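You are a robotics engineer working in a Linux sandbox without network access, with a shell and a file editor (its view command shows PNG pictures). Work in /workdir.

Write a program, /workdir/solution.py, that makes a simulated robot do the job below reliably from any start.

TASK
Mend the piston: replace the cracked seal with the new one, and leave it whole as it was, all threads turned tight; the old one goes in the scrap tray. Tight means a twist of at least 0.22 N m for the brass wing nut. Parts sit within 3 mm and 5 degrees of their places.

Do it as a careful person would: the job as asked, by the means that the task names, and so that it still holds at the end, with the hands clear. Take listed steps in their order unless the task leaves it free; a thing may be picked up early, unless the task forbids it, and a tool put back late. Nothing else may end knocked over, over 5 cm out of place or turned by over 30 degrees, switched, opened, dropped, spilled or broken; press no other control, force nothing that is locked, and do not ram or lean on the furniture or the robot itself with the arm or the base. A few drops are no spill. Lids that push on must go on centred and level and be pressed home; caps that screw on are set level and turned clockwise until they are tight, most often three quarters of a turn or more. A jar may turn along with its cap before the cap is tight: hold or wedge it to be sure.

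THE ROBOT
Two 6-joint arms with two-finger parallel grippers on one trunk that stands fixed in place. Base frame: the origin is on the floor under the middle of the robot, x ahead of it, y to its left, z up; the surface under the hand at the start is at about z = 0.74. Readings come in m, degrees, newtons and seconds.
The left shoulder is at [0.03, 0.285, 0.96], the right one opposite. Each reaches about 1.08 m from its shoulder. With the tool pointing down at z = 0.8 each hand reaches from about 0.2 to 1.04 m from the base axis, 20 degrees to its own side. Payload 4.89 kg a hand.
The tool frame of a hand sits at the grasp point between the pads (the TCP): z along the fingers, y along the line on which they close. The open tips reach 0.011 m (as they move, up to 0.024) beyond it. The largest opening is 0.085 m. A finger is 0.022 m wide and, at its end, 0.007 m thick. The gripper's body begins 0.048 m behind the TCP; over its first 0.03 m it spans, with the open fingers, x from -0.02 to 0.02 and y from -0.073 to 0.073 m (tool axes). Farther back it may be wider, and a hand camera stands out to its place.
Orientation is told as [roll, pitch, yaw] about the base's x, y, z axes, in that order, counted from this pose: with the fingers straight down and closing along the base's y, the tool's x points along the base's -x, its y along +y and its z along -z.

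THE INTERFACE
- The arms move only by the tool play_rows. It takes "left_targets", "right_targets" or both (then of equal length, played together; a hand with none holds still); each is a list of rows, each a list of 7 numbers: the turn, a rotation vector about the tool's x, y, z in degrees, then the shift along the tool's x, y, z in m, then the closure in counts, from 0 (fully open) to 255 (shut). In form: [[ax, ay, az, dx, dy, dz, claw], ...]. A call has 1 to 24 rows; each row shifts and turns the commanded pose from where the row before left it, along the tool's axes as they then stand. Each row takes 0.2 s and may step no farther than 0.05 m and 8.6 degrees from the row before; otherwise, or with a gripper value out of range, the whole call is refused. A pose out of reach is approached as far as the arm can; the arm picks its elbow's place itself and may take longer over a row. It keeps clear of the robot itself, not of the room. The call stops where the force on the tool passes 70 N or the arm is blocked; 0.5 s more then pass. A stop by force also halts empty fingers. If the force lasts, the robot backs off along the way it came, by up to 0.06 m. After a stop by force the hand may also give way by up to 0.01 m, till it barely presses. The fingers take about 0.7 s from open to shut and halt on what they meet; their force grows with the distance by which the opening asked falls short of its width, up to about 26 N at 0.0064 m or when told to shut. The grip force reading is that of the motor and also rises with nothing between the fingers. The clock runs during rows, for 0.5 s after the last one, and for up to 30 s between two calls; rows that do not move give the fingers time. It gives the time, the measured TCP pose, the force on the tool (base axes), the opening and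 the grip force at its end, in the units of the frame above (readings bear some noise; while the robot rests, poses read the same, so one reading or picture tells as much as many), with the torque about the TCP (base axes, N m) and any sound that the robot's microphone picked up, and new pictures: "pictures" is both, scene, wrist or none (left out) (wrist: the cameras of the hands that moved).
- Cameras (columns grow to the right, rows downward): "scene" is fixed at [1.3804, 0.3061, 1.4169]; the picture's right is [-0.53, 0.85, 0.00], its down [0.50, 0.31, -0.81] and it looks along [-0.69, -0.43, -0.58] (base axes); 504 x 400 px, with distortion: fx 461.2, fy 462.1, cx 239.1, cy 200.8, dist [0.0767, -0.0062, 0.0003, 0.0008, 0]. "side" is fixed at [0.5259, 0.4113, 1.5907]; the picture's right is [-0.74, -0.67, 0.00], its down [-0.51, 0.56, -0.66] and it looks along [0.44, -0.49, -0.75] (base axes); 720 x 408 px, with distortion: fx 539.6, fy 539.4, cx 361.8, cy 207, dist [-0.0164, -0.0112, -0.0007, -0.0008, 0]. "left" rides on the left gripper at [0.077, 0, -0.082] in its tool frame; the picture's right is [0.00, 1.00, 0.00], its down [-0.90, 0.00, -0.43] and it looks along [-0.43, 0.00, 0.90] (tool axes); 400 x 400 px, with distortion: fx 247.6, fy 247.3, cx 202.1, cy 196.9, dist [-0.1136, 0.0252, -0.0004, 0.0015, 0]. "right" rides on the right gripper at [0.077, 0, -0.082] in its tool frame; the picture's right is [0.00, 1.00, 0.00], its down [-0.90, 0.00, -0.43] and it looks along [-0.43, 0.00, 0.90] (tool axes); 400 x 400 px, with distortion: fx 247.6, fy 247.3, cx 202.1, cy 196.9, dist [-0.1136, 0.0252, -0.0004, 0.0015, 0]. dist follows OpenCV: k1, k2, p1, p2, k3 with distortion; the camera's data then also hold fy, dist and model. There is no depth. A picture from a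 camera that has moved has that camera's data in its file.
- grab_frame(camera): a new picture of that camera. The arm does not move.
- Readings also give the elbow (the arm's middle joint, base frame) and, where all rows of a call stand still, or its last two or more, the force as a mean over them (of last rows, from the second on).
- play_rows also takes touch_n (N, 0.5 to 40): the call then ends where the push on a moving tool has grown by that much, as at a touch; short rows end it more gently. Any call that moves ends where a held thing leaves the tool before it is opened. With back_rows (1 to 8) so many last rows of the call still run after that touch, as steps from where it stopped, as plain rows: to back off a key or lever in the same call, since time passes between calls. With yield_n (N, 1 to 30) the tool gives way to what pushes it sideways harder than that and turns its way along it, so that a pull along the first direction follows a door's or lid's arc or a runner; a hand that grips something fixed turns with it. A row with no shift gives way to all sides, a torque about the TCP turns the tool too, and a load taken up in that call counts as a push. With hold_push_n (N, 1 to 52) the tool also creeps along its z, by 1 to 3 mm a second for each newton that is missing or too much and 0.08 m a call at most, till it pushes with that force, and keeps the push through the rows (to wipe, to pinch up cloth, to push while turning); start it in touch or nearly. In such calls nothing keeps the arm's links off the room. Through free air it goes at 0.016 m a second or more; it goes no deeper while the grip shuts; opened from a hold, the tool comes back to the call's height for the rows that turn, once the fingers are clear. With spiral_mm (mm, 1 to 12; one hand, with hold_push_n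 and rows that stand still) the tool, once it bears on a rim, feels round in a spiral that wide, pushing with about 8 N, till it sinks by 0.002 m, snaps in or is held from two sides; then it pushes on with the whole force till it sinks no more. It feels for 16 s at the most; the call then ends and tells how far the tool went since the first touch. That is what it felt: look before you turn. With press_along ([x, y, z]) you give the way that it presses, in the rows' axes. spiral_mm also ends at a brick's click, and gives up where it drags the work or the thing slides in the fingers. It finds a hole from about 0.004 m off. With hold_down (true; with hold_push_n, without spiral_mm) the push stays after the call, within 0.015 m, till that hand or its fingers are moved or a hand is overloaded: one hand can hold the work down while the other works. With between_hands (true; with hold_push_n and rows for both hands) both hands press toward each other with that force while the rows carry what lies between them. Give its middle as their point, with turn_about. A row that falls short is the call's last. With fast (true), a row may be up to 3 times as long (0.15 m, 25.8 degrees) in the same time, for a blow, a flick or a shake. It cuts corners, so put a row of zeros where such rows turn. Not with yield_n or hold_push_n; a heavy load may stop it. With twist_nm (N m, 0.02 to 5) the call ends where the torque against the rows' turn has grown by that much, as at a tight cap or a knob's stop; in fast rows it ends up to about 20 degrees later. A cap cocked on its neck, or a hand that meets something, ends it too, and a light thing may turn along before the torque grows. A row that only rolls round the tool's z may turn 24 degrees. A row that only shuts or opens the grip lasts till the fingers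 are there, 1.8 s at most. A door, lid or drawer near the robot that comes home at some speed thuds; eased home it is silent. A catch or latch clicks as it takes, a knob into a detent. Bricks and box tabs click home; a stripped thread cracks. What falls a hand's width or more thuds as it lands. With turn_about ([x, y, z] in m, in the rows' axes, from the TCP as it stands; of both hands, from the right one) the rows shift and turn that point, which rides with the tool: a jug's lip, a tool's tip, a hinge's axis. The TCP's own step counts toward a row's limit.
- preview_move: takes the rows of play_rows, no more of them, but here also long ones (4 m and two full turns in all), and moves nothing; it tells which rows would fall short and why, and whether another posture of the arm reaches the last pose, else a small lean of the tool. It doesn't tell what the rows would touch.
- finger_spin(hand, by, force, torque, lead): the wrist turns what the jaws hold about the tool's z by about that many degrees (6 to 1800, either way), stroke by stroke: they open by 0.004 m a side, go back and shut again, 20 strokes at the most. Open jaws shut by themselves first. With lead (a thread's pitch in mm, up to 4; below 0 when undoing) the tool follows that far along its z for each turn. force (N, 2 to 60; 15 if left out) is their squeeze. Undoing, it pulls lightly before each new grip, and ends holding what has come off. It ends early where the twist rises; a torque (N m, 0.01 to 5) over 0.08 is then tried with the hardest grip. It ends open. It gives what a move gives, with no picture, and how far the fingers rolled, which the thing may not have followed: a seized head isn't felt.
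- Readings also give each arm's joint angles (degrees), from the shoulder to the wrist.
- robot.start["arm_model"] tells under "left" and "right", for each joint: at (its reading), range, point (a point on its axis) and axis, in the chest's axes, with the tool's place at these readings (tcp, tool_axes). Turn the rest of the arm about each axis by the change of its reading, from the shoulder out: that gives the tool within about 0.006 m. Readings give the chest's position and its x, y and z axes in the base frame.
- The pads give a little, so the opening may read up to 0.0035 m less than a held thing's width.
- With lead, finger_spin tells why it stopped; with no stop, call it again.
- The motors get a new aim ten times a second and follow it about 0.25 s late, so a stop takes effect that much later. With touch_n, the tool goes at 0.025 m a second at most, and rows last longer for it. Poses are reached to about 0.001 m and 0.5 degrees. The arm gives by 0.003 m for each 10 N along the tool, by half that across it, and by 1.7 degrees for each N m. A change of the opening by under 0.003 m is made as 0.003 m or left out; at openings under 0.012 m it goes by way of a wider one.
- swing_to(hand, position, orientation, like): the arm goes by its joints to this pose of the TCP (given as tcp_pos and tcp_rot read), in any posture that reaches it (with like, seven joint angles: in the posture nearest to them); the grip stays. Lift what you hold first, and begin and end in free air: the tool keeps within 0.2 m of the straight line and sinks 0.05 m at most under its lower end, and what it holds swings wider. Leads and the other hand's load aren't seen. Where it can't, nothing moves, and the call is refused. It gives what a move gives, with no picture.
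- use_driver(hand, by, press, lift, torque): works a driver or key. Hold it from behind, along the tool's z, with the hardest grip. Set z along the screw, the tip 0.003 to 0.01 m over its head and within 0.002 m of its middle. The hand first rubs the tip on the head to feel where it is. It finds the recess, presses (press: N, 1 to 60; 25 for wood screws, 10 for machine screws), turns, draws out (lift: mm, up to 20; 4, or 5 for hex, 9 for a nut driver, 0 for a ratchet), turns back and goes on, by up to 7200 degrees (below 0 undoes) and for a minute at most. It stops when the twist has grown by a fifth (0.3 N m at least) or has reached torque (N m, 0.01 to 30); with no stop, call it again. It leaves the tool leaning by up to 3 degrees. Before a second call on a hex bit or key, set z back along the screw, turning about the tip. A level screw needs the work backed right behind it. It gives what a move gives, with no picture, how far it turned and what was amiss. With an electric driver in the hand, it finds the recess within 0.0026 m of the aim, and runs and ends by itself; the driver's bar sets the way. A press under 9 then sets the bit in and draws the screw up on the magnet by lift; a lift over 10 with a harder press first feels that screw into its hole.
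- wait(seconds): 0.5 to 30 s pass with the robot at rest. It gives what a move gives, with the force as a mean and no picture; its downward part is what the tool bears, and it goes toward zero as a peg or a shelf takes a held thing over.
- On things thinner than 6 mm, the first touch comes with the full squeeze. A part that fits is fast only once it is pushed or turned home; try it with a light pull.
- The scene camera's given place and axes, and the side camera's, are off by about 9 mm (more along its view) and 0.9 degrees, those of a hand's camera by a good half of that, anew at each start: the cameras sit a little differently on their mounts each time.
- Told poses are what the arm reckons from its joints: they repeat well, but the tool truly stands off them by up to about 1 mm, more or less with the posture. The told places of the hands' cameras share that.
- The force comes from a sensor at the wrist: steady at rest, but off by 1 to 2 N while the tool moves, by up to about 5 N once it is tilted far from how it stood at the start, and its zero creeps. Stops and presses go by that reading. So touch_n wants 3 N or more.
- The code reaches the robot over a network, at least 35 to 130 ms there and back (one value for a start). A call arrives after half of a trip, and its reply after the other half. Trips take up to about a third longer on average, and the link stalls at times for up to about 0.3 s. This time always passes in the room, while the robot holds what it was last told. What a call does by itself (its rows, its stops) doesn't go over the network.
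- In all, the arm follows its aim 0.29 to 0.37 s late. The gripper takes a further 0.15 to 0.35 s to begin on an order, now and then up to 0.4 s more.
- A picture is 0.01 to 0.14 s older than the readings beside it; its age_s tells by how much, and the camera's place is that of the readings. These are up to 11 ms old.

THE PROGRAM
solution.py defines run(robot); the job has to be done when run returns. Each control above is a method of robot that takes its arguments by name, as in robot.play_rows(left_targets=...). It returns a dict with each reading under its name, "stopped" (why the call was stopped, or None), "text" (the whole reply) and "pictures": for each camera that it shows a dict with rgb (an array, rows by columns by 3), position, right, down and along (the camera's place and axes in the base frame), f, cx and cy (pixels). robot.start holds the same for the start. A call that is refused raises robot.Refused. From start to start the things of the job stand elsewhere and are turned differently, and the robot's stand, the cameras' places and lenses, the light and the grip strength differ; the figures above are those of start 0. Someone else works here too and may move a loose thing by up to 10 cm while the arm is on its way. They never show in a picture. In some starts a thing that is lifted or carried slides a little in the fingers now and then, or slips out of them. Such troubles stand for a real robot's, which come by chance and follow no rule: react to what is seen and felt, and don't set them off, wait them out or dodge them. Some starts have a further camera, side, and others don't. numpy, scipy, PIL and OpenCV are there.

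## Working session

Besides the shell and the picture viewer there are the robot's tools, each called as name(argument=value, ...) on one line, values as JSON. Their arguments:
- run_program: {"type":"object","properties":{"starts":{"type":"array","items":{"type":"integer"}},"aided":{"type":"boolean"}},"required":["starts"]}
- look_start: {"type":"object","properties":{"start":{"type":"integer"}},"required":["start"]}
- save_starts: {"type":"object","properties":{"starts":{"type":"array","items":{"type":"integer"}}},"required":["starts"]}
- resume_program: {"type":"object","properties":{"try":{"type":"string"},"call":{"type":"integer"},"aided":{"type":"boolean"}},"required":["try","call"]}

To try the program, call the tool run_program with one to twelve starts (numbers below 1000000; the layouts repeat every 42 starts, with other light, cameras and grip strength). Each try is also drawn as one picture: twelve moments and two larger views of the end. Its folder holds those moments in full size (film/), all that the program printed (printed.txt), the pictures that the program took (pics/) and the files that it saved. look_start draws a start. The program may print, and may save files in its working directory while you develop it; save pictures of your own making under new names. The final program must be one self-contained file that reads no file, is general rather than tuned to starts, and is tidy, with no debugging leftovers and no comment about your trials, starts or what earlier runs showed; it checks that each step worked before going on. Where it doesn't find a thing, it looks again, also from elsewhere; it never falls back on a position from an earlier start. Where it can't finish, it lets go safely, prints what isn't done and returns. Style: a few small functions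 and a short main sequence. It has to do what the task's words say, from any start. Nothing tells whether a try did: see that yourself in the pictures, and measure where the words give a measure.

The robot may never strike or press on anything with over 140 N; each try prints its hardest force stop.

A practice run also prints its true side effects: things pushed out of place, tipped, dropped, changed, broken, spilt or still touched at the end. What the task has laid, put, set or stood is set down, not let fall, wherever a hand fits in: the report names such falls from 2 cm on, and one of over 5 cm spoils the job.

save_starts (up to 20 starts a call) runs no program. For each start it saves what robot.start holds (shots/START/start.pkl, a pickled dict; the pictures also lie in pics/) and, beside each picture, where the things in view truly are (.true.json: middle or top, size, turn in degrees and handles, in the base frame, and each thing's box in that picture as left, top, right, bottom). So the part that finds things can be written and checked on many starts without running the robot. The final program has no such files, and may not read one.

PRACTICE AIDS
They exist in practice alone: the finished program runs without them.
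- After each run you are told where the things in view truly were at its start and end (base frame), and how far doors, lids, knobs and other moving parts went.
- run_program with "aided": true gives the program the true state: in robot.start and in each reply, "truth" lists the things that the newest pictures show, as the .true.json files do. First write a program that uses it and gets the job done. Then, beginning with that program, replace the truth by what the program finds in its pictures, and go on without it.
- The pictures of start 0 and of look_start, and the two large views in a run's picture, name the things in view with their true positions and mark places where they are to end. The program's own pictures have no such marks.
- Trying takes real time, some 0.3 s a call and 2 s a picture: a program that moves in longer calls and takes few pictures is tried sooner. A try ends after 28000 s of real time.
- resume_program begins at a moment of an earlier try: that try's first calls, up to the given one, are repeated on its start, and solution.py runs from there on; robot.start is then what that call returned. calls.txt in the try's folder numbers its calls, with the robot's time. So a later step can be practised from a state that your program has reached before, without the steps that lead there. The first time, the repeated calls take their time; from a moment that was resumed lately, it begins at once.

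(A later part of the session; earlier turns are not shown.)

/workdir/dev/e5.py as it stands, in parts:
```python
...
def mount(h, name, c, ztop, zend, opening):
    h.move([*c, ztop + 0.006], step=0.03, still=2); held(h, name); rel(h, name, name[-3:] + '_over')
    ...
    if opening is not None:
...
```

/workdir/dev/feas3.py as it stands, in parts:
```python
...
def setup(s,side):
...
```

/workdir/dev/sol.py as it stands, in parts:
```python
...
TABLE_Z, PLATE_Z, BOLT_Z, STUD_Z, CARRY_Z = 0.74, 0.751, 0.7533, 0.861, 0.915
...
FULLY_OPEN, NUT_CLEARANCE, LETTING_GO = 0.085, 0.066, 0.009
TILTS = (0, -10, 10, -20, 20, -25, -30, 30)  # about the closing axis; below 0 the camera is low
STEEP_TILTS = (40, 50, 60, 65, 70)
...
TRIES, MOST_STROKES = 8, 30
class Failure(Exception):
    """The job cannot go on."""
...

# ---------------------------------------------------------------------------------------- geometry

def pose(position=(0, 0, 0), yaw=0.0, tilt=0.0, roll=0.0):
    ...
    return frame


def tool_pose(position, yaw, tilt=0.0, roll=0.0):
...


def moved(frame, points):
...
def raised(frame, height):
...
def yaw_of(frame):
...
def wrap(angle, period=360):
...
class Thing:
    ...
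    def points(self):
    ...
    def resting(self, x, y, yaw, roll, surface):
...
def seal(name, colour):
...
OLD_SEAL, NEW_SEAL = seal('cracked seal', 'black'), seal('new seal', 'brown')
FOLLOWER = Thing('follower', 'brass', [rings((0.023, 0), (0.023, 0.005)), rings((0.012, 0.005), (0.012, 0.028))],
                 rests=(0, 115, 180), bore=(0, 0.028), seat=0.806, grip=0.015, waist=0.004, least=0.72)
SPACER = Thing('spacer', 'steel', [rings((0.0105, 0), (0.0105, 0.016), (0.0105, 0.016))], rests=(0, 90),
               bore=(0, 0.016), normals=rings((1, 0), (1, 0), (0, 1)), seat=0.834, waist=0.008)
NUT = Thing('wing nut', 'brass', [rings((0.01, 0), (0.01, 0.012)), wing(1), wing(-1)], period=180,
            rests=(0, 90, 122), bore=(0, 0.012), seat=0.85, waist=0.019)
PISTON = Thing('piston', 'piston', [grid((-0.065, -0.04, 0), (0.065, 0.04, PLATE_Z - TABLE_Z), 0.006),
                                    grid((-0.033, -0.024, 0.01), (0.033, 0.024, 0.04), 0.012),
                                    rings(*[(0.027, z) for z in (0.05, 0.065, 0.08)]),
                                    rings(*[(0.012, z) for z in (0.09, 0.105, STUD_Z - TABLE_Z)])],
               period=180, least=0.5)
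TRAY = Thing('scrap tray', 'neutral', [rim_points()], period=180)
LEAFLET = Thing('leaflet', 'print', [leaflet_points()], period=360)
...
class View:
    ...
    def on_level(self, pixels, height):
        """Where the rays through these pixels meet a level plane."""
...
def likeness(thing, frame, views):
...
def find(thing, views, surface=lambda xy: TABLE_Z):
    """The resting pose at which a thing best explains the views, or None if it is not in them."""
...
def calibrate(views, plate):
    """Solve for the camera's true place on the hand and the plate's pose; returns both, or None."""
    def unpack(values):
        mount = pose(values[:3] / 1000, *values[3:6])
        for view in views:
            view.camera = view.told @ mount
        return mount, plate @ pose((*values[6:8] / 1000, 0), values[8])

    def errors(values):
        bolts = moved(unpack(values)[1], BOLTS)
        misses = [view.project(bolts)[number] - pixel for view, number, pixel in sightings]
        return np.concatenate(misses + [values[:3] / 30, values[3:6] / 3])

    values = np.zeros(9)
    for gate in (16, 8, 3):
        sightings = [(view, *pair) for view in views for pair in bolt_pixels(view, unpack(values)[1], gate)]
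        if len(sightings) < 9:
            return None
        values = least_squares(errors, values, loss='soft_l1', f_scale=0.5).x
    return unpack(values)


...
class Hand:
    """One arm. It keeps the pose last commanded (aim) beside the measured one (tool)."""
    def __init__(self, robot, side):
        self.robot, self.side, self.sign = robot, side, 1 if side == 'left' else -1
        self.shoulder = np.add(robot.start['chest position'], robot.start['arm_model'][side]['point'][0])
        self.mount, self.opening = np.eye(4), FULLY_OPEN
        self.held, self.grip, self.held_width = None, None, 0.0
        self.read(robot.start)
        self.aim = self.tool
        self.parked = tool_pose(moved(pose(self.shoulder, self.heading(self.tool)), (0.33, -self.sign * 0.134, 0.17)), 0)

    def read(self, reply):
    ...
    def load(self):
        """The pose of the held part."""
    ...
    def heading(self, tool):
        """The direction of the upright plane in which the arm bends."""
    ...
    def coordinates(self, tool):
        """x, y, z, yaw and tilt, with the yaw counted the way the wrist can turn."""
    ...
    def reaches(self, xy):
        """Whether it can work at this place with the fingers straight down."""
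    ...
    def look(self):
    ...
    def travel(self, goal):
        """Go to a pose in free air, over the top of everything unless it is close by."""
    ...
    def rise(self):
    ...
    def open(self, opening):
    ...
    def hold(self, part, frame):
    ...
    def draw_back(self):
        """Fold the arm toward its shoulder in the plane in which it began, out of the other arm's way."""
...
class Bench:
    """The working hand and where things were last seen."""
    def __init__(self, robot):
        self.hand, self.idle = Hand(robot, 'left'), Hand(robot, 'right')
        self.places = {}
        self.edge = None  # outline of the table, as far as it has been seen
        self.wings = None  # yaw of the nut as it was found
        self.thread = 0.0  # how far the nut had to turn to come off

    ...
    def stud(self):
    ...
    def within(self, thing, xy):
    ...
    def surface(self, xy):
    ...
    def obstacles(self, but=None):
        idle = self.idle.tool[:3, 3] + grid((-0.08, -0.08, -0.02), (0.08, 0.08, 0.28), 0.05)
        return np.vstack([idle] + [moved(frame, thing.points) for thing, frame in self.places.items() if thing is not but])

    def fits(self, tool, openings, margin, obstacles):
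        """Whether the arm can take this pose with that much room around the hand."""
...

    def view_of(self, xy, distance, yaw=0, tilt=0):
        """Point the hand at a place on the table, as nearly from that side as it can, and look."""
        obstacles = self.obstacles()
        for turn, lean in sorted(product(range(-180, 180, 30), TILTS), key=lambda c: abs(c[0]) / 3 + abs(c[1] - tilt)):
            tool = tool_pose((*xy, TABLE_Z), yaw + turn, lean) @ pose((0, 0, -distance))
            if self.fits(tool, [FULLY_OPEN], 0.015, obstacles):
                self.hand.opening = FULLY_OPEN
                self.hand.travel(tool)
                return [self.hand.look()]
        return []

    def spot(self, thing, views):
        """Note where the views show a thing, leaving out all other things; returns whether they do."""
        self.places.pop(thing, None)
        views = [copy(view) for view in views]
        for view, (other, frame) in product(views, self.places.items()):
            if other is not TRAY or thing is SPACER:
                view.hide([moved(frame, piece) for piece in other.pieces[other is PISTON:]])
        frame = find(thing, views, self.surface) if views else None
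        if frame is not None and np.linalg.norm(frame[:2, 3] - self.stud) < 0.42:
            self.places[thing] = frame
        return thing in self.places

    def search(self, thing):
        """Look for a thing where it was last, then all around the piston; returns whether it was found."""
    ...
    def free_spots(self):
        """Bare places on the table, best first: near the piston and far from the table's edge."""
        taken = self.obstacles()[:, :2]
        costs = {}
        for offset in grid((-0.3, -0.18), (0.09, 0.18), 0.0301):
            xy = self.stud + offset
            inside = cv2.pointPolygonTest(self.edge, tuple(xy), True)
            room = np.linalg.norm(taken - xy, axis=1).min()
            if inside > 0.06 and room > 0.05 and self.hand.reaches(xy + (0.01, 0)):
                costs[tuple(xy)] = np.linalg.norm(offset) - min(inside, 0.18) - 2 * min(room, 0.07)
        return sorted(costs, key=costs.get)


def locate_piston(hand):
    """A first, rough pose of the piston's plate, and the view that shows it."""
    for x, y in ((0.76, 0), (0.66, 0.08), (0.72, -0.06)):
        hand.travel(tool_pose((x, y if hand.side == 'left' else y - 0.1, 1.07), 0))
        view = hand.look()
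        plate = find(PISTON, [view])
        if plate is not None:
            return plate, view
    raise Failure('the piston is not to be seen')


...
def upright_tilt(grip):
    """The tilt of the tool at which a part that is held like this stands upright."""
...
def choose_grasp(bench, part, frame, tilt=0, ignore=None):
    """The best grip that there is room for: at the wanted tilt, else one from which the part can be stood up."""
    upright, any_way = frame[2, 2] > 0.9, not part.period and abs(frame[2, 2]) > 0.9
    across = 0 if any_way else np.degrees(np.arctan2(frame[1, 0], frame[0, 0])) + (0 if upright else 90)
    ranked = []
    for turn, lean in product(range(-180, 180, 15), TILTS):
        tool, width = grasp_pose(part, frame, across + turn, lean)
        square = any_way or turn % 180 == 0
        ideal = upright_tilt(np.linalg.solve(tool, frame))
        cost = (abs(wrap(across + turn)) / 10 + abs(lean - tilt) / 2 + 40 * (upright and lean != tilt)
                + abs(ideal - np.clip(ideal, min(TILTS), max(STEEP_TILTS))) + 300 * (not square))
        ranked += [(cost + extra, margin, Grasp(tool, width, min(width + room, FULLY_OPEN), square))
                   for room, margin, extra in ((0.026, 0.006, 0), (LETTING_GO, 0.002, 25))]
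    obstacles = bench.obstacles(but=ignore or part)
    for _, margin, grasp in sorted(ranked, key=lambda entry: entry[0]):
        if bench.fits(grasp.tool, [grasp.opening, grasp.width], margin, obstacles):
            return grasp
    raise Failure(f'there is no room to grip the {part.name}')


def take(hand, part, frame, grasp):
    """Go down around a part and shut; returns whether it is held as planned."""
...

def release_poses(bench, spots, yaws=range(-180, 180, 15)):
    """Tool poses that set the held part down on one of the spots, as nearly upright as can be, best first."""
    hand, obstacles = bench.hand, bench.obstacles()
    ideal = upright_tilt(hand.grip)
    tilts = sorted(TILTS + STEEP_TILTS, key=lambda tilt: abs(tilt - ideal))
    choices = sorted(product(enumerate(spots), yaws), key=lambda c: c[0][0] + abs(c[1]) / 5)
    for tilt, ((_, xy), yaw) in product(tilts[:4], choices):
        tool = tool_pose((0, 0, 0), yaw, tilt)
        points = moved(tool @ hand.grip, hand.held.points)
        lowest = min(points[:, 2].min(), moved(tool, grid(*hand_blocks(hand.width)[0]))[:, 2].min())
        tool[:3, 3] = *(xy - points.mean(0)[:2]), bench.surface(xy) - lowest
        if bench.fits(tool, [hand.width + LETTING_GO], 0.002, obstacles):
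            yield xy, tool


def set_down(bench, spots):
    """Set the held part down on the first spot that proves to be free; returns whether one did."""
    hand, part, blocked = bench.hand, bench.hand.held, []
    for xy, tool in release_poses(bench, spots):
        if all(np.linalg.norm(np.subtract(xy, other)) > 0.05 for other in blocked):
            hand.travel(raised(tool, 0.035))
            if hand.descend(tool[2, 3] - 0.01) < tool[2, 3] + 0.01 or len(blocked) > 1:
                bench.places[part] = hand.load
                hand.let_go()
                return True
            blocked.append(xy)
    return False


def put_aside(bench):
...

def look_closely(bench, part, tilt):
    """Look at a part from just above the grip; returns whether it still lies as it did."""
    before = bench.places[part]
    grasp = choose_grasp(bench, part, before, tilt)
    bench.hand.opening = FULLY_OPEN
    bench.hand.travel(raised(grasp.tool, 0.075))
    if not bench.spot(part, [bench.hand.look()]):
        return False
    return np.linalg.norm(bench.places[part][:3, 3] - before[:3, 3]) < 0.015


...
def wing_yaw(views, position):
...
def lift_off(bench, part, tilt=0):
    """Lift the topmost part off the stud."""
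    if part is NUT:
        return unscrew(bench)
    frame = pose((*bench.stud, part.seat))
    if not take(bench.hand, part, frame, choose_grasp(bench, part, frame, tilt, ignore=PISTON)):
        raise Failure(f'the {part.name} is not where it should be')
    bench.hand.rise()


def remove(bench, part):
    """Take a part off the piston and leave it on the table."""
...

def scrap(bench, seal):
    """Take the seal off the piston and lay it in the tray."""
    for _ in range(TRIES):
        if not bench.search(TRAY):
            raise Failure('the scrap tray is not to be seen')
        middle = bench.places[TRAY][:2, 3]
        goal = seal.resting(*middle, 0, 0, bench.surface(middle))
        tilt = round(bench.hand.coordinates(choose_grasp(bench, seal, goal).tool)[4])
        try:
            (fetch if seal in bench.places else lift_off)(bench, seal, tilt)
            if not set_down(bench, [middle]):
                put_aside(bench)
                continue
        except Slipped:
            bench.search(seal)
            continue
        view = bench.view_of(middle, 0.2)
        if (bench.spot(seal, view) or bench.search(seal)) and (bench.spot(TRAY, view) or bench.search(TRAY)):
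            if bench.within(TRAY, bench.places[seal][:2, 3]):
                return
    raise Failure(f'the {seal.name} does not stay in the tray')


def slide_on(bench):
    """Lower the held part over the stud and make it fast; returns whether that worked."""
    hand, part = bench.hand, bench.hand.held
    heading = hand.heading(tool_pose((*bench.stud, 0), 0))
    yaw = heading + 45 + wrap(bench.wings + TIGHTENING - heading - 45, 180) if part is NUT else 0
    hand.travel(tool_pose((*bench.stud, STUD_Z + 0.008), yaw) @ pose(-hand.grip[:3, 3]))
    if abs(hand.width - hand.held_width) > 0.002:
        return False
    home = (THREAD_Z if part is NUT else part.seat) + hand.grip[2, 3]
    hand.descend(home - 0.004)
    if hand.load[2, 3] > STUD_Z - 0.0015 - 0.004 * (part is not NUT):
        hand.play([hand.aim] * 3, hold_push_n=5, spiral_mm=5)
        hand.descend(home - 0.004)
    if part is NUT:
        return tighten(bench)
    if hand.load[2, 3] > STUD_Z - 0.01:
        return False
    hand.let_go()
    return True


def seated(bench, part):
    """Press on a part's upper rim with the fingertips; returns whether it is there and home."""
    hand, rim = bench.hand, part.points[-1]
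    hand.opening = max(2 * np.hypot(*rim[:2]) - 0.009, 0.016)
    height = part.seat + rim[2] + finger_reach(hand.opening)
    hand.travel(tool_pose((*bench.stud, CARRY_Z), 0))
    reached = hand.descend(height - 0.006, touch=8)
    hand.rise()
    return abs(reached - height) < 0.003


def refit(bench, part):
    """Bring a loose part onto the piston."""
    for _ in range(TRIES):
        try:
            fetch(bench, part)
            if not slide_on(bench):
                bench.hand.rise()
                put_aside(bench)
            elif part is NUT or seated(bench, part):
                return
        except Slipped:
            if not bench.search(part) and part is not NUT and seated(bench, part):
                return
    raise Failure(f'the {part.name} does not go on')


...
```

```bash
cd /workdir && python3 - <<'EOF'
s=open('dev/sol.py').read()
def rep(a,b,n=1):
    global s
    assert s.count(a)>=1,a
    s=s.replace(a,b)
def block(start,end,new):
    global s
    i=s.index(start); j=s.index(end,i); s=s[:i]+new+s[j:]
rep("TILTS = (0, -10, 10, -20, 20, -25, -30, 30)","TILTS = (0, -10, 10, -20, 20, -25, -30, 30, -35, 35, -40)")
rep("for gate in (16, 8, 3):","for gate in (24, 10, 3):")
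rep("        self.mount, self.opening = np.eye(4), FULLY_OPEN\n","        self.mount, self.plate = np.eye(4), None  # from the calibration: the camera's error, the plate's pose\n        self.opening = FULLY_OPEN\n")
rep("""        self.hand, self.idle = Hand(robot, 'left'), Hand(robot, 'right')
""","""        self.hand, self.idle = Hand(robot, 'left'), Hand(robot, 'right')
        self.main = self.hand  # the one that works on the stud
""")
rep("idle = self.idle.tool[:3, 3] +","idle = self.idle.parked[:3, 3] +")
block("    def view_of(","    def spot(",'''    def view_of(self, xy, distance, yaw=0, tilt=0):
        """Point the hand at a place on the table, as nearly from that side as it can; returns its view in a list."""
        obstacles, inward = self.obstacles(), self.hand.shoulder[:2] - xy
        choices = product(range(-180, 180, 30), TILTS, (0, 0.025, 0.05))
        for turn, lean, short in sorted(choices, key=lambda c: abs(c[0]) + abs(c[1] - tilt) + 500 * c[2]):
            place = xy + short * inward / np.linalg.norm(inward)
            tool = tool_pose((*place, TABLE_Z), yaw + turn, lean) @ pose((0, 0, -distance))
            if self.fits(tool, [FULLY_OPEN], 0.02, obstacles):
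                self.hand.opening = FULLY_OPEN
                self.hand.travel(tool)
                return [self.hand.look()]
        return []

''')
rep("""np.linalg.norm(offset) - min(inside, 0.18) - 2 * min(room, 0.07)""","""(np.linalg.norm(offset) - min(inside, 0.18) - 2 * min(room, 0.07)
                                    - 0.05 * self.idle.reaches(xy))""")
block("def locate_piston(","# ----------",'''def calibrate_hand(bench, views=()):
    """Look at the piston from several sides and calibrate the working hand on it; returns the views."""
    hand, plate, views = bench.hand, bench.places[PISTON], list(views)
    for distance in (0.18, 0.21):
        for turn, tilt in ((90, 0), (0, 0), (-90, 0), (-90, -20)):
            views += bench.view_of(bench.stud, distance, wrap(yaw_of(plate), 180) + turn, tilt)
        solved = calibrate(views, plate)
        if solved:
            hand.mount, hand.plate = solved
            bench.places[PISTON] = hand.plate
            return views
    raise Failure("the bolts of the piston's plate are not to be seen")


def use(bench, hand):
    """Go on with this hand."""
    if hand is not bench.hand:
        bench.hand.draw_back()
        bench.hand, bench.idle = hand, bench.hand
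        if hand.plate is None:
            calibrate_hand(bench)
        bench.places[PISTON] = hand.plate


def overview(hand):
    """A view of the table from high up, and a rough pose of the piston's plate."""
    for xy in ((0.76, 0), (0.66, 0.08), (0.7, -0.1)):
        hand.travel(tool_pose((*xy, 1.07), 0))
        view = hand.look()
        plate = find(PISTON, [view])
        if plate is not None:
            return view, plate
    raise Failure('the piston is not to be seen')


def survey(bench):
    """Find the piston and what stands around it, and choose the hand that works on it."""
    bench.idle.draw_back()
    view, bench.places[PISTON] = overview(bench.hand)
    bench.spot(LEAFLET, [view])
    views = calibrate_hand(bench, [view])
    bench.spot(LEAFLET, [view, views[-2]])
    green = [view.on_level(np.argwhere(view.table)[::20, ::-1], TABLE_Z) for view in views if view.table.any()]
    bench.edge = cv2.convexHull(np.vstack(green)[:, :2].astype(np.float32))
    bench.wings = wing_yaw(views[1:], (*bench.stud, NUT.seat))
    for thing in (TRAY, NEW_SEAL):
        if not (bench.spot(thing, [view]) or bench.search(thing)):
            raise Failure(f'the {thing.name} is not to be seen')
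    if not bench.hand.reaches(bench.stud):
        bench.main = bench.idle


''')
rep("""                + abs(ideal - np.clip(ideal, min(TILTS), max(STEEP_TILTS))) + 300 * (not square))""",
    """                + (ideal - np.clip(ideal, min(TILTS), max(STEEP_TILTS))) ** 2 / 100 + 300 * (not square))""")
rep("((0.026, 0.006, 0), (LETTING_GO, 0.002, 25))","((0.026, 0.006, 0), (LETTING_GO, 0.005, 15), (LETTING_GO, 0.002, 30))")
rep("""    for _, margin, grasp in sorted(ranked, key=lambda entry: entry[0]):
        if bench.fits(grasp.tool, [grasp.opening, grasp.width], margin, obstacles):
            return grasp
    raise Failure(f'there is no room to grip the {part.name}')
""","""    return next((grasp for _, margin, grasp in sorted(ranked, key=lambda entry: entry[0])
                 if bench.fits(grasp.tool, [grasp.opening, grasp.width], margin, obstacles)), None)
""")
rep("def release_poses(bench, spots, yaws=range(-180, 180, 15)):","def release_poses(bench, spots, yaws):")
rep("def set_down(bench, spots):","def set_down(bench, spots, yaws=range(-180, 180, 15)):")
rep("release_poses(bench, spots):","release_poses(bench, spots, yaws):")
block("def look_closely(","# ----------",'''def pick_up(bench, part, grasp, tilt):
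    """Look at a loose part from just above this grip, correct the grip and lift the part; returns the grip made."""
    hand, before = bench.hand, bench.places[part]
    hand.opening = FULLY_OPEN
    hand.travel(raised(grasp.tool, 0.075))
    if not bench.spot(part, [hand.look()]) or np.linalg.norm(bench.places[part][:3, 3] - before[:3, 3]) > 0.015:
        return None
    grasp = choose_grasp(bench, part, bench.places[part], tilt)
    if grasp is None or not take(hand, part, bench.places[part], grasp):
        return None
    del bench.places[part]
    hand.rise()
    return grasp


def fetch(bench, part, tilt=0):
    """Pick a loose part up squarely at that tilt of the tool. It may first have to be stood up or moved."""
    hand = bench.hand
    for _ in range(2 * TRIES):
        if part not in bench.places and not bench.search(part):
            raise Failure(f'the {part.name} is not to be seen')
        grasp = choose_grasp(bench, part, bench.places[part], tilt)
        if grasp is None and bench.hand is not hand:
            raise Failure(f'neither hand has room to grip the {part.name}')
        if grasp is None:
            use(bench, bench.idle)
        elif grasp := pick_up(bench, part, grasp, tilt):
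            if bench.hand is hand and grasp.square and abs(upright_tilt(hand.grip) - tilt) < 3 and hand.load[2, 2] > 0.99:
                return
            put_aside(bench)
            use(bench, hand)
    raise Failure(f'the {part.name} does not let itself be picked up')


''')
rep("""    if not take(bench.hand, part, frame, choose_grasp(bench, part, frame, tilt, ignore=PISTON)):
        raise Failure(f'the {part.name} is not where it should be')
""","""    grasp = choose_grasp(bench, part, frame, tilt, ignore=PISTON)
    if grasp is None or not take(bench.hand, part, frame, grasp):
        raise Failure(f'the {part.name} cannot be gripped on the piston')
""")
rep("""    \"\"\"Lift the topmost part off the stud.\"\"\"
""","""    \"\"\"Lift the topmost part off the stud.\"\"\"
    use(bench, bench.main)
""")
block("def scrap(","def slide_on(",'''def way_into_tray(bench, seal):
    """A place in the tray that the working hand can bring the seal to, with the tool's yaw and tilt there."""
    if not bench.search(TRAY):
        raise Failure('the scrap tray is not to be seen')
    for shift in (0, -0.012, 0.012, -0.024, 0.024):
        xy = moved(bench.places[TRAY], (shift, 0, 0))[:2]
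        grasp = choose_grasp(bench, seal, seal.resting(*xy, 0, 0, bench.surface(xy)))
        if grasp:
            return xy, *np.round(bench.hand.coordinates(grasp.tool)[3:])
    return None


def in_tray(bench, seal):
    views = bench.view_of(bench.places[seal][:2, 3], 0.2)
    return (all(bench.spot(thing, views) or bench.search(thing) for thing in (seal, TRAY))
            and bench.within(TRAY, bench.places[seal][:2, 3]))


def scrap(bench, seal):
    """Take the seal off the piston and lay it in the tray, by way of the other hand if need be."""
    for _ in range(TRIES):
        way = way_into_tray(bench, seal)
        if way is None:
            if seal not in bench.places:
                remove(bench, seal)
            use(bench, bench.idle)
            continue
        xy, yaw, tilt = way
        try:
            (fetch if seal in bench.places else lift_off)(bench, seal, tilt)
            if not set_down(bench, [xy], [yaw]):
                put_aside(bench)
            elif in_tray(bench, seal):
                return
        except Slipped:
            bench.search(seal)
    raise Failure(f'the {seal.name} does not stay in the tray')


''')
rep("""        try:
            fetch(bench, part)
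""","""        try:
            use(bench, bench.main)
            fetch(bench, part)
""")
rep("""    hand, rim = bench.hand, part.points[-1]
""","""    use(bench, bench.main)
    hand, rim = bench.hand, part.points[-1]
""")
open('dev/sol.py','w').write(s)
EOF
cat > dev/feas.py <<'EOF'
from feas3 import *
for s in range(42):
    b,c,L=setup(s,'left'); t0=time.time(); b.search=lambda t: True
    if not b.hand.reaches(c): b.hand,b.idle=b.idle,b.hand
    h=b.hand; out=[s,h.side,round(h.heading(tool_pose((*c,0),0))),'' if L else 'noleaf']
    def d(t): x=b.hand.coordinates(t); return '(%.2f %.2f y%d t%d)'%(x[0]-c[0],x[1]-c[1],round(x[3]),round(x[4]))
    def swap(): b.hand,b.idle=b.idle,b.hand; out.append('SWAP')
    def off(p,tilt=0):
        fr=pose((*c,p.seat)); g=choose_grasp(b,p,fr,tilt,ignore=PISTON); h.tool=g.tool; h.width=g.width; h.hold(p,fr); return g
    def aside(p):
        sp=b.free_spots(); xy,t=next(release_poses(b,sp,range(-180,180,15))); b.places[p]=t@h.grip; out.append(d(t))
    for p in (NUT,SPACER,FOLLOWER): off(p); aside(p)
    w=way_into_tray(b,OLD_SEAL)
    if w is None:
        off(OLD_SEAL); aside(OLD_SEAL); swap(); w=way_into_tray(b,OLD_SEAL); g=choose_grasp(b,OLD_SEAL,b.places[OLD_SEAL],w[2]); b.hand.tool=g.tool; b.hand.width=g.width; b.hand.hold(OLD_SEAL,b.places.pop(OLD_SEAL))
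    else: g=off(OLD_SEAL,w[2])
    x=next(release_poses(b,[w[0]],[w[1]]),None); out+=['grip',d(g.tool)[-9:],'tray',x and d(x[1])]
    if b.hand is not h: swap()
    for p in (NEW_SEAL,FOLLOWER,SPACER,NUT):
        g=choose_grasp(b,p,b.places[p])
        if g is None: swap(); g=choose_grasp(b,p,b.places[p]); x=b.hand.coordinates(g.tool); swap()
        else: x=h.coordinates(g.tool)
        out+=['y%d t%d o%d'%(round(x[3]),round(x[4]),g.opening*1000)]; b.places.pop(p)
    print(*out,'%.1fs'%(time.time()-t0))
EOF
python3 dev/feas.py
```

```text
0 right 13 noleaf (-0.12 -0.06 y0 t0) (0.00 -0.12 y0 t0) (0.06 -0.09 y0 t0) grip  y0 t-25) tray (0.17 0.02 y30 t-25) y0 t0 o79 y0 t0 o50 y0 t0 o47 y0 t0 o46 0.5s
1 left -25  (-0.06 -0.09 y0 t0) (-0.12 0.00 y0 t0) (0.00 0.09 y0 t0) grip  y0 t-25) tray (0.17 0.02 y-30 t-25) y0 t0 o79 y-45 t0 o49 y0 t0 o47 y0 t0 o46 0.6s
2 left -18  (-0.15 -0.12 y0 t0) (-0.12 0.06 y0 t0) (-0.03 0.09 y0 t0) grip  y0 t-20) tray (0.18 0.03 y-60 t-20) y0 t0 o80 y0 t0 o50 y0 t0 o46 y0 t0 o45 0.5s
3 right 16  (-0.15 0.00 y0 t0) (-0.12 0.06 y0 t0) (-0.03 0.09 y0 t0) grip y-60 t30) tray (0.16 0.02 y180 t30) y15 t-20 o79 y0 t0 o50 y0 t0 o47 y0 t0 o46 1.7s
4 left -22  (-0.03 -0.12 y0 t0) (-0.12 0.00 y0 t0) (-0.12 -0.09 y0 t0) grip  y0 t-25) tray (0.18 0.03 y-60 t-25) y15 t0 o79 y0 t0 o49 y0 t0 o47 y0 t0 o46 0.6s
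5 left -22  (-0.12 0.00 y0 t0) (-0.06 0.09 y0 t0) (-0.15 0.06 y0 t0) grip  y0 t-25) tray (0.18 0.03 y-60 t-25) y0 t0 o79 y0 t0 o50 y0 t0 o46 y0 t0 o46 0.5s
6 left -22  (-0.12 0.00 y0 t0) (-0.18 -0.06 y0 t0) (0.00 0.09 y0 t0) grip  y0 t-25) tray (0.18 0.03 y-60 t-25) y0 t0 o79 y-45 t0 o49 y0 t0 o47 y0 t0 o46 0.5s
7 left -28  (-0.12 -0.03 y0 t0) (-0.12 0.06 y0 t0) (0.00 0.09 y0 t0) grip  y0 t-35) tray (0.17 0.02 y-15 t-35) y0 t0 o79 y-45 t0 o49 y0 t0 o47 y0 t0 o46 0.6s
8 left -28  (-0.12 0.00 y0 t0) (-0.12 0.09 y0 t0) (-0.18 -0.06 y0 t0) grip  y0 t-35) tray (0.17 0.02 y-15 t-35) y0 t0 o80 y0 t0 o50 y0 t0 o47 y0 t0 o45 0.5s
9 right 10  (-0.15 0.03 y0 t0) (0.00 0.12 y0 t0) (0.06 0.09 y0 t0) grip  y0 t-10) tray (0.18 0.02 y0 t-10) y0 t0 o80 y0 t0 o49 y0 t0 o47 y0 t0 o46 0.7s
10 left -18  (-0.12 0.00 y0 t0) (-0.06 0.09 y0 t0) (0.03 0.09 y0 t0) grip  y0 t-20) tray (0.18 0.03 y-60 t-20) y0 t0 o80 y0 t0 o50 y0 t0 o47 y0 t0 o46 0.5s
11 left -25  (-0.06 -0.09 y0 t0) (-0.12 0.00 y0 t0) (-0.15 -0.09 y0 t0) grip  y0 t-25) tray (0.17 0.02 y-30 t-25) y0 t0 o79 y0 t0 o50 y0 t0 o47 y0 t0 o46 0.5s
12 left -28  (-0.12 0.00 y0 t0) (-0.12 -0.09 y0 t0) (0.00 0.09 y0 t0) grip  y0 t-35) tray (0.17 0.02 y-15 t-35) y0 t0 o80 y-45 t0 o49 y0 t0 o47 y0 t0 o45 0.5s
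13 left -25  (-0.06 -0.09 y0 t0) (-0.12 -0.03 y0 t0) (0.00 0.09 y0 t0) grip  y0 t-25) tray (0.17 0.02 y-30 t-25) y0 t0 o80 y-45 t0 o49 y0 t0 o46 y0 t0 o46 0.6s
14 left -18  (-0.03 -0.12 y0 t0) (-0.12 0.00 y0 t0) (-0.12 -0.09 y0 t0) grip  y0 t-20) tray (0.18 0.03 y-60 t-20) y0 t0 o79 y0 t0 o50 y0 t0 o47 y0 t0 o45 0.5s
15 left -25  (-0.12 0.00 y0 t0) (-0.06 0.09 y0 t0) (0.03 0.09 y0 t0) grip  y0 t-25) tray (0.17 0.02 y-30 t-25) y0 t0 o80 y0 t0 o50 y0 t0 o47 y0 t0 o46 0.6s
16 left -25  (-0.12 0.00 y0 t0) (-0.09 -0.09 y0 t0) (-0.15 -0.06 y0 t0) grip  y0 t-25) tray (0.17 0.02 y-30 t-25) y-30 t0 o80 y0 t0 o50 y0 t0 o47 y0 t0 o46 0.5s
17 right 13 noleaf (-0.12 -0.06 y0 t0) (0.00 -0.12 y0 t0) (0.06 -0.09 y0 t0) grip  y0 t-25) tray (0.17 0.02 y30 t-25) y0 t0 o79 y0 t0 o50 y0 t0 o47 y0 t0 o46 0.4s
18 right 13  (-0.15 0.00 y0 t0) (-0.03 0.09 y-15 t0) (-0.21 0.06 y0 t0) grip  y0 t-25) tray (0.17 0.02 y15 t-25) y0 t0 o80 y0 t0 o49 y-15 t0 o46 y0 t0 o45 0.7s
19 left -25  (-0.12 0.00 y0 t0) (-0.15 -0.06 y0 t0) (0.00 0.09 y0 t0) grip  y0 t-25) tray (0.17 0.02 y-30 t-25) y0 t0 o80 y-45 t0 o49 y0 t0 o47 y0 t0 o46 0.6s
20 left -25  (-0.12 -0.09 y0 t0) (-0.06 0.09 y0 t0) (0.03 0.09 y0 t0) grip  y0 t-25) tray (0.17 0.02 y-30 t-25) y0 t0 o80 y0 t0 o50 y0 t0 o47 y0 t0 o46 0.5s
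21 left -18  (0.00 -0.12 y0 t0) (-0.15 0.03 y0 t0) (-0.03 0.09 y0 t0) grip  y0 t-20) tray (0.18 0.03 y-60 t-20) y0 t0 o80 y0 t0 o50 y0 t0 o47 y0 t0 o45 0.5s
22 right 13  (-0.12 0.00 y0 t0) (-0.15 -0.09 y0 t0) (0.00 -0.09 y0 t0) grip  y0 t-25) tray (0.17 0.02 y30 t-25) y0 t0 o80 y0 t0 o33 y0 t0 o47 y0 t0 o45 0.6s
23 left -25  (-0.06 -0.09 y0 t0) (-0.12 0.00 y0 t0) (-0.15 -0.09 y0 t0) grip  y0 t-25) tray (0.17 0.02 y-30 t-25) y0 t0 o79 y0 t0 o50 y0 t0 o47 y0 t0 o46 0.6s
24 left -22  (-0.12 -0.06 y0 t0) (-0.06 0.09 y0 t0) (0.00 0.12 y0 t0) grip  y0 t-25) tray (0.18 0.03 y-60 t-25) y0 t0 o80 y0 t0 o49 y0 t0 o46 y0 t0 o46 0.4s
25 left -18  (-0.12 0.00 y0 t0) (-0.15 -0.09 y0 t0) (0.03 -0.09 y0 t0) grip  y0 t-20) tray (0.18 0.03 y-60 t-20) y0 t0 o79 y0 t0 o50 y0 t0 o47 y0 t0 o46 0.5s
26 left -25  (-0.12 0.00 y0 t0) (-0.06 0.09 y0 t0) (0.03 0.09 y0 t0) grip  y0 t-25) tray (0.17 0.02 y-30 t-25) y0 t0 o79 y0 t0 o50 y0 t0 o47 y0 t0 o46 0.5s
27 left -18  (-0.06 -0.09 y0 t0) (-0.12 0.00 y0 t0) (0.03 -0.09 y0 t0) grip  y0 t-20) tray (0.18 0.03 y-60 t-20) y0 t0 o80 y0 t0 o50 y0 t0 o47 y0 t0 o46 0.5s
28 right 16  (-0.12 0.06 y0 t0) (-0.03 0.12 y0 t0) (-0.21 0.06 y0 t0) (-0.21 -0.09 y0 t0) SWAP grip -30 t-35) tray (0.16 0.03 y-30 t-35) SWAP y0 t0 o79 y0 t0 o50 y0 t0 o47 y0 t0 o46 1.9s
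29 left -18  (0.00 -0.12 y0 t0) (-0.12 0.00 y0 t0) (-0.12 -0.09 y0 t0) grip  y0 t-20) tray (0.18 0.03 y-60 t-20) y0 t0 o79 y0 t0 o50 y0 t0 o47 y0 t0 o45 0.5s
30 left -18  (-0.12 0.00 y0 t0) (-0.15 -0.06 y0 t0) (-0.03 0.09 y0 t0) grip  y0 t-20) tray (0.18 0.03 y-60 t-20) y0 t0 o79 y0 t0 o50 y0 t0 o47 y0 t0 o46 0.4s
31 left -22  (-0.06 -0.09 y0 t0) (-0.12 0.00 y0 t0) (-0.15 -0.09 y0 t0) grip  y0 t-25) tray (0.18 0.03 y-60 t-25) y30 t0 o79 y0 t0 o49 y0 t0 o47 y0 t0 o45 0.5s
32 left -28  (-0.12 0.00 y0 t0) (-0.09 -0.09 y0 t0) (-0.15 -0.06 y0 t0) grip  y0 t-35) tray (0.17 0.02 y-15 t-35) SWAP SWAP y90 t10 o80 y0 t0 o50 y0 t0 o47 y0 t0 o45 1.2s
33 right 16  (-0.12 -0.09 y0 t0) (-0.12 0.00 y0 t0) (-0.03 -0.12 y0 t0) grip  y0 t-30) tray (0.17 0.02 y30 t-30) y0 t0 o80 y0 t0 o50 y0 t0 o47 y0 t0 o46 0.6s
34 left -25  (-0.12 0.00 y0 t0) (0.03 0.12 y0 t0) (-0.15 0.06 y0 t0) grip  y0 t-25) tray (0.17 0.02 y-30 t-25) y0 t0 o80 y0 t0 o50 y0 t0 o47 y0 t0 o46 0.5s
35 left -18  (0.00 -0.12 y0 t0) (-0.09 -0.09 y0 t0) (-0.12 0.06 y0 t0) grip  y0 t-20) tray (0.18 0.03 y-60 t-20) y0 t0 o80 y0 t0 o49 y0 t0 o47 y0 t0 o45 0.5s
36 left -25  (-0.06 -0.09 y0 t0) (-0.15 -0.06 y0 t0) (0.00 0.09 y0 t0) grip  y0 t-25) tray (0.17 0.02 y-30 t-25) y0 t0 o80 y-45 t0 o49 y0 t0 o47 y0 t0 o46 0.5s
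37 left -25  (-0.06 -0.09 y0 t0) (-0.12 0.00 y0 t0) (-0.15 -0.09 y0 t0) grip  y0 t-25) tray (0.17 0.02 y-30 t-25) y-15 t0 o79 y0 t0 o50 y0 t0 o47 y0 t0 o46 0.6s
38 left -18  (-0.12 0.00 y0 t0) (-0.15 -0.06 y0 t0) (-0.03 0.09 y0 t0) grip  y0 t-20) tray (0.18 0.03 y-60 t-20) y0 t0 o80 y0 t0 o50 y0 t0 o47 y0 t0 o46 0.4s
39 left -28  (-0.12 -0.06 y0 t0) (-0.06 0.09 y0 t0) (0.03 0.09 y0 t0) grip  y0 t-35) tray (0.17 0.02 y-15 t-35) y0 t0 o79 y0 t0 o50 y0 t0 o47 y0 t0 o46 0.5s
40 left -18 noleaf (-0.06 -0.12 y0 t0) (-0.12 0.00 y0 t0) (-0.15 -0.09 y0 t0) grip  y0 t-20) tray (0.18 0.03 y-60 t-20) y0 t-10 o80 y0 t0 o50 y0 t0 o47 y0 t0 o45 0.4s
41 left -25  (-0.06 -0.09 y0 t0) (-0.12 0.00 y0 t0) (-0.15 -0.09 y0 t0) grip  y0 t-25) tray (0.17 0.02 y-30 t-25) y0 t0 o80 y0 t0 o50 y0 t0 o47 y0 t0 o46 0.6s
```

```bash
cd /workdir && python3 - <<'EOF'
s=open('dev/sol.py').read()
a="""(np.linalg.norm(offset) - min(inside, 0.18) - 2 * min(room, 0.07)
                                    - 0.05 * self.idle.reaches(xy))"""
assert a in s
s=s.replace(a,"""(np.linalg.norm(offset) - min(inside, 0.17) - 3 * min(room, 0.08)
                                    - 0.05 * self.idle.reaches(xy))""")
open('dev/sol.py','w').write(s)
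EOF
cat > dev/wrap.py <<'EOF'


# ======== development logging ========
import pickle as _pk, traceback as _tb
_LOG = open('log.txt', 'w'); _S = dict(t=0, truth=[], n=0, depth=0, calls=0)
_NAMES = {'new seal': 'new seal', 'cracked seal': 'cracked seal', 'follower': 'brass follower', 'spacer': 'steel spacer', 'wing nut': 'brass wing nut', 'scrap tray': 'scrap', 'leaflet': 'piston leaflet'}
def _log(*a): print('%6.1f c%d' % (_S['t'], _S['calls']), '  ' * _S['depth'], *a, file=_LOG, flush=True)
def _f(a, n=1): return '[' + ' '.join('%.*f' % (n, x) for x in np.ravel(a)) + ']'
class _Robot:
    def __init__(s, robot): s.r = robot; s.start = robot.start; s.Refused = robot.Refused
    def play_rows(s, **kw):
        r = s.r.play_rows(**kw); _S['t'] = r['time_s']; _S['calls'] += 1; _S['reply'] = r
        _S['extra'] = [l for l in r['text'].split('\n') if l and not l.startswith(('left', 'right', 'chest', 'time_s', 'truth'))]
        return r
    def grab_frame(s, **kw):
        r = s.r.grab_frame(**kw); _S['truth'] = r.get('truth') or []; _S['pic'] = r['pictures'][kw['camera']]; _S['calls'] += 1
        return r
_play = Hand.play
def _logged_play(self, poses, **o):
    goal = poses[-1] if len(poses) else None
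    try: return _play(self, poses, **o)
    finally:
        if goal is not None:
            r = _S['reply']; c = self.coordinates(self.tool)
            _log('play', self.side[0], len(poses), o or '', _f(c[:3] * 1000), _f(c[3:]), 'e', _f((self.tool - goal)[:3, 3] * 1000), 'F', _f(r[self.side + '_ft_force']), 'Mz %.2f w %.1f' % (r[self.side + '_moment'][2], self.width * 1000), 'q4 %.0f' % r[self.side + '_joint angles'][3], ' '.join(_S['extra'])[:330])
Hand.play = _logged_play
_look = Hand.look
def _logged_look(self):
    v = _look(self); _S['n'] += 1
    _pk.dump(dict(pic=_S['pic'], p=self.tool[:3, 3], R=self.tool[:3, :3], w=self.width, truth=_S['truth'], side=self.side, mount=self.mount), open('look%03d.pkl' % _S['n'], 'wb'))
    _log('look', _S['n']); return v
Hand.look = _logged_look
_spot = Bench.spot
def _logged_spot(self, thing, views):
    ok = _spot(self, thing, views); t = [x for x in _S['truth'] if x['name'] == _NAMES[thing.name]]; t = t[0] if t else None
    true = t and (t.get('centre') or t.get('top'))
    if ok:
        fr = self.places[thing]; c = moved(fr, (0, 0, thing.points[:, 2].max() / 2))
        _log('SPOT', thing.name, '%.2f' % likeness(thing, fr, views), _f(c * 1000), 'tilt %.0f yaw %.0f' % (np.degrees(np.arccos(np.clip(fr[2, 2], -1, 1))), np.degrees(np.arctan2(fr[1, 0], fr[0, 0]))), t and ('err ' + _f((c - true) * 1000), t.get('tilt'), t.get('yaw')))
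    else: _log('NOT SEEN', thing.name, t and (true, t.get('tilt')))
    return ok
Bench.spot = _logged_spot
def _wrap(name):
    fn = globals()[name]
    def inner(*a, **k):
        _log('>>', name, *[x.name for x in a if isinstance(x, Thing)]); _S['depth'] += 1
        try:
            r = fn(*a, **k)
            if name == 'calibrate_hand': _log('CAL', _f(a[0].stud * 1000), 'mount', _f(a[0].hand.mount[:3, 3] * 1000), [x['centre'] for x in _S['truth'] if 'nut' in x['name']])
            if name == 'survey': _log('WINGS', a[0].wings, 'edge', _f(a[0].edge.reshape(-1, 2).min(0), 2), _f(a[0].edge.reshape(-1, 2).max(0), 2))
            if isinstance(r, (bool, np.bool_)): _log('<<', name, r)
            return r
        except Slipped:
            _log('SLIPPED in', name); raise
        except Failure as e:
            _log('FAILURE in', name, e); raise
        finally: _S['depth'] -= 1
    inner.__name__ = name; globals()[name] = inner
for _n in 'survey calibrate_hand remove scrap refit fetch pick_up take set_down slide_on seated tighten unscrew threaded in_tray clear_away'.split(): _wrap(_n)
_run = run
def run(robot):
    try: _run(_Robot(robot))
    except Exception: _log(_tb.format_exc()); raise
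EOF
cat dev/sol.py dev/wrap.py > solution.py; python3 -c "
import ast;ast.parse(open('/workdir/solution.py').read())"; python3 -m pyflakes dev/sol.py 2>&1 | head
```

```text
python3.13: No module named pyflakes
```

run_program(starts=[4,28], aided=true)

```text
start 4: the program ran to its end; ended at 526 s after 258 calls; force stops 0; side effects: none; picture: runs/012_start4/film.png
truly, at the start (base frame, m): new seal middle [0.808, 0.087, 0.749], turned 16.0 degrees; brass follower middle [0.78, -0.01, 0.82], turned 180.0 degrees; steel spacer middle [0.78, -0.01, 0.842], turned 180.0 degrees; brass wing nut middle [0.78, -0.01, 0.862], turned 180.0 degrees; cracked seal middle [0.78, -0.01, 0.811], turned 180.0 degrees; scrap top [0.96, 0.01, 0.744], turned 180.0 degrees; piston leaflet middle [0.91, -0.29, 0.873], turned -174.0 degrees
truly, at the end (base frame, m): new seal middle [0.78, -0.01, 0.811], turned 1.0 degrees; brass follower middle [0.78, -0.01, 0.82], turned 180.0 degrees; steel spacer middle [0.781, -0.01, 0.842], turned 180.0 degrees; brass wing nut middle [0.78, -0.01, 0.862], turned 178.0 degrees; cracked seal middle [0.959, 0.011, 0.753], turned 120.0 degrees; scrap top [0.96, 0.01, 0.744], turned 180.0 degrees
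The piston is mended.

start 28: the program ran to its end; ended at 244 s after 137 calls; force stops 0; side effects: none; picture: runs/012_start28/film.png
truly, at the start (base frame, m): new seal middle [0.594, -0.076, 0.749], turned -18.0 degrees; brass follower middle [0.83, -0.06, 0.82], turned 180.0 degrees; steel spacer middle [0.83, -0.06, 0.842], turned 180.0 degrees; brass wing nut middle [0.83, -0.06, 0.862], turned 180.0 degrees; cracked seal middle [0.83, -0.06, 0.811], turned 180.0 degrees; scrap top [1.01, -0.04, 0.744], turned 180.0 degrees
truly, at the end (base frame, m): new seal middle [0.594, -0.076, 0.749], turned -18.0 degrees; brass follower middle [0.711, -0.061, 0.754], turned 180.0 degrees; steel spacer middle [0.8, 0.059, 0.748], turned 172.0 degrees; brass wing nut middle [0.68, -0.001, 0.752], turned -174.0 degrees; cracked seal middle [0.83, -0.06, 0.811], turned 180.0 degrees; scrap top [1.01, -0.04, 0.744], turned 180.0 degrees
Stopped: the arm does not get where it is sent. Not done: scrap the cracked seal, refit the new seal, refit the follower, refit the spacer, refit the wing nut
```

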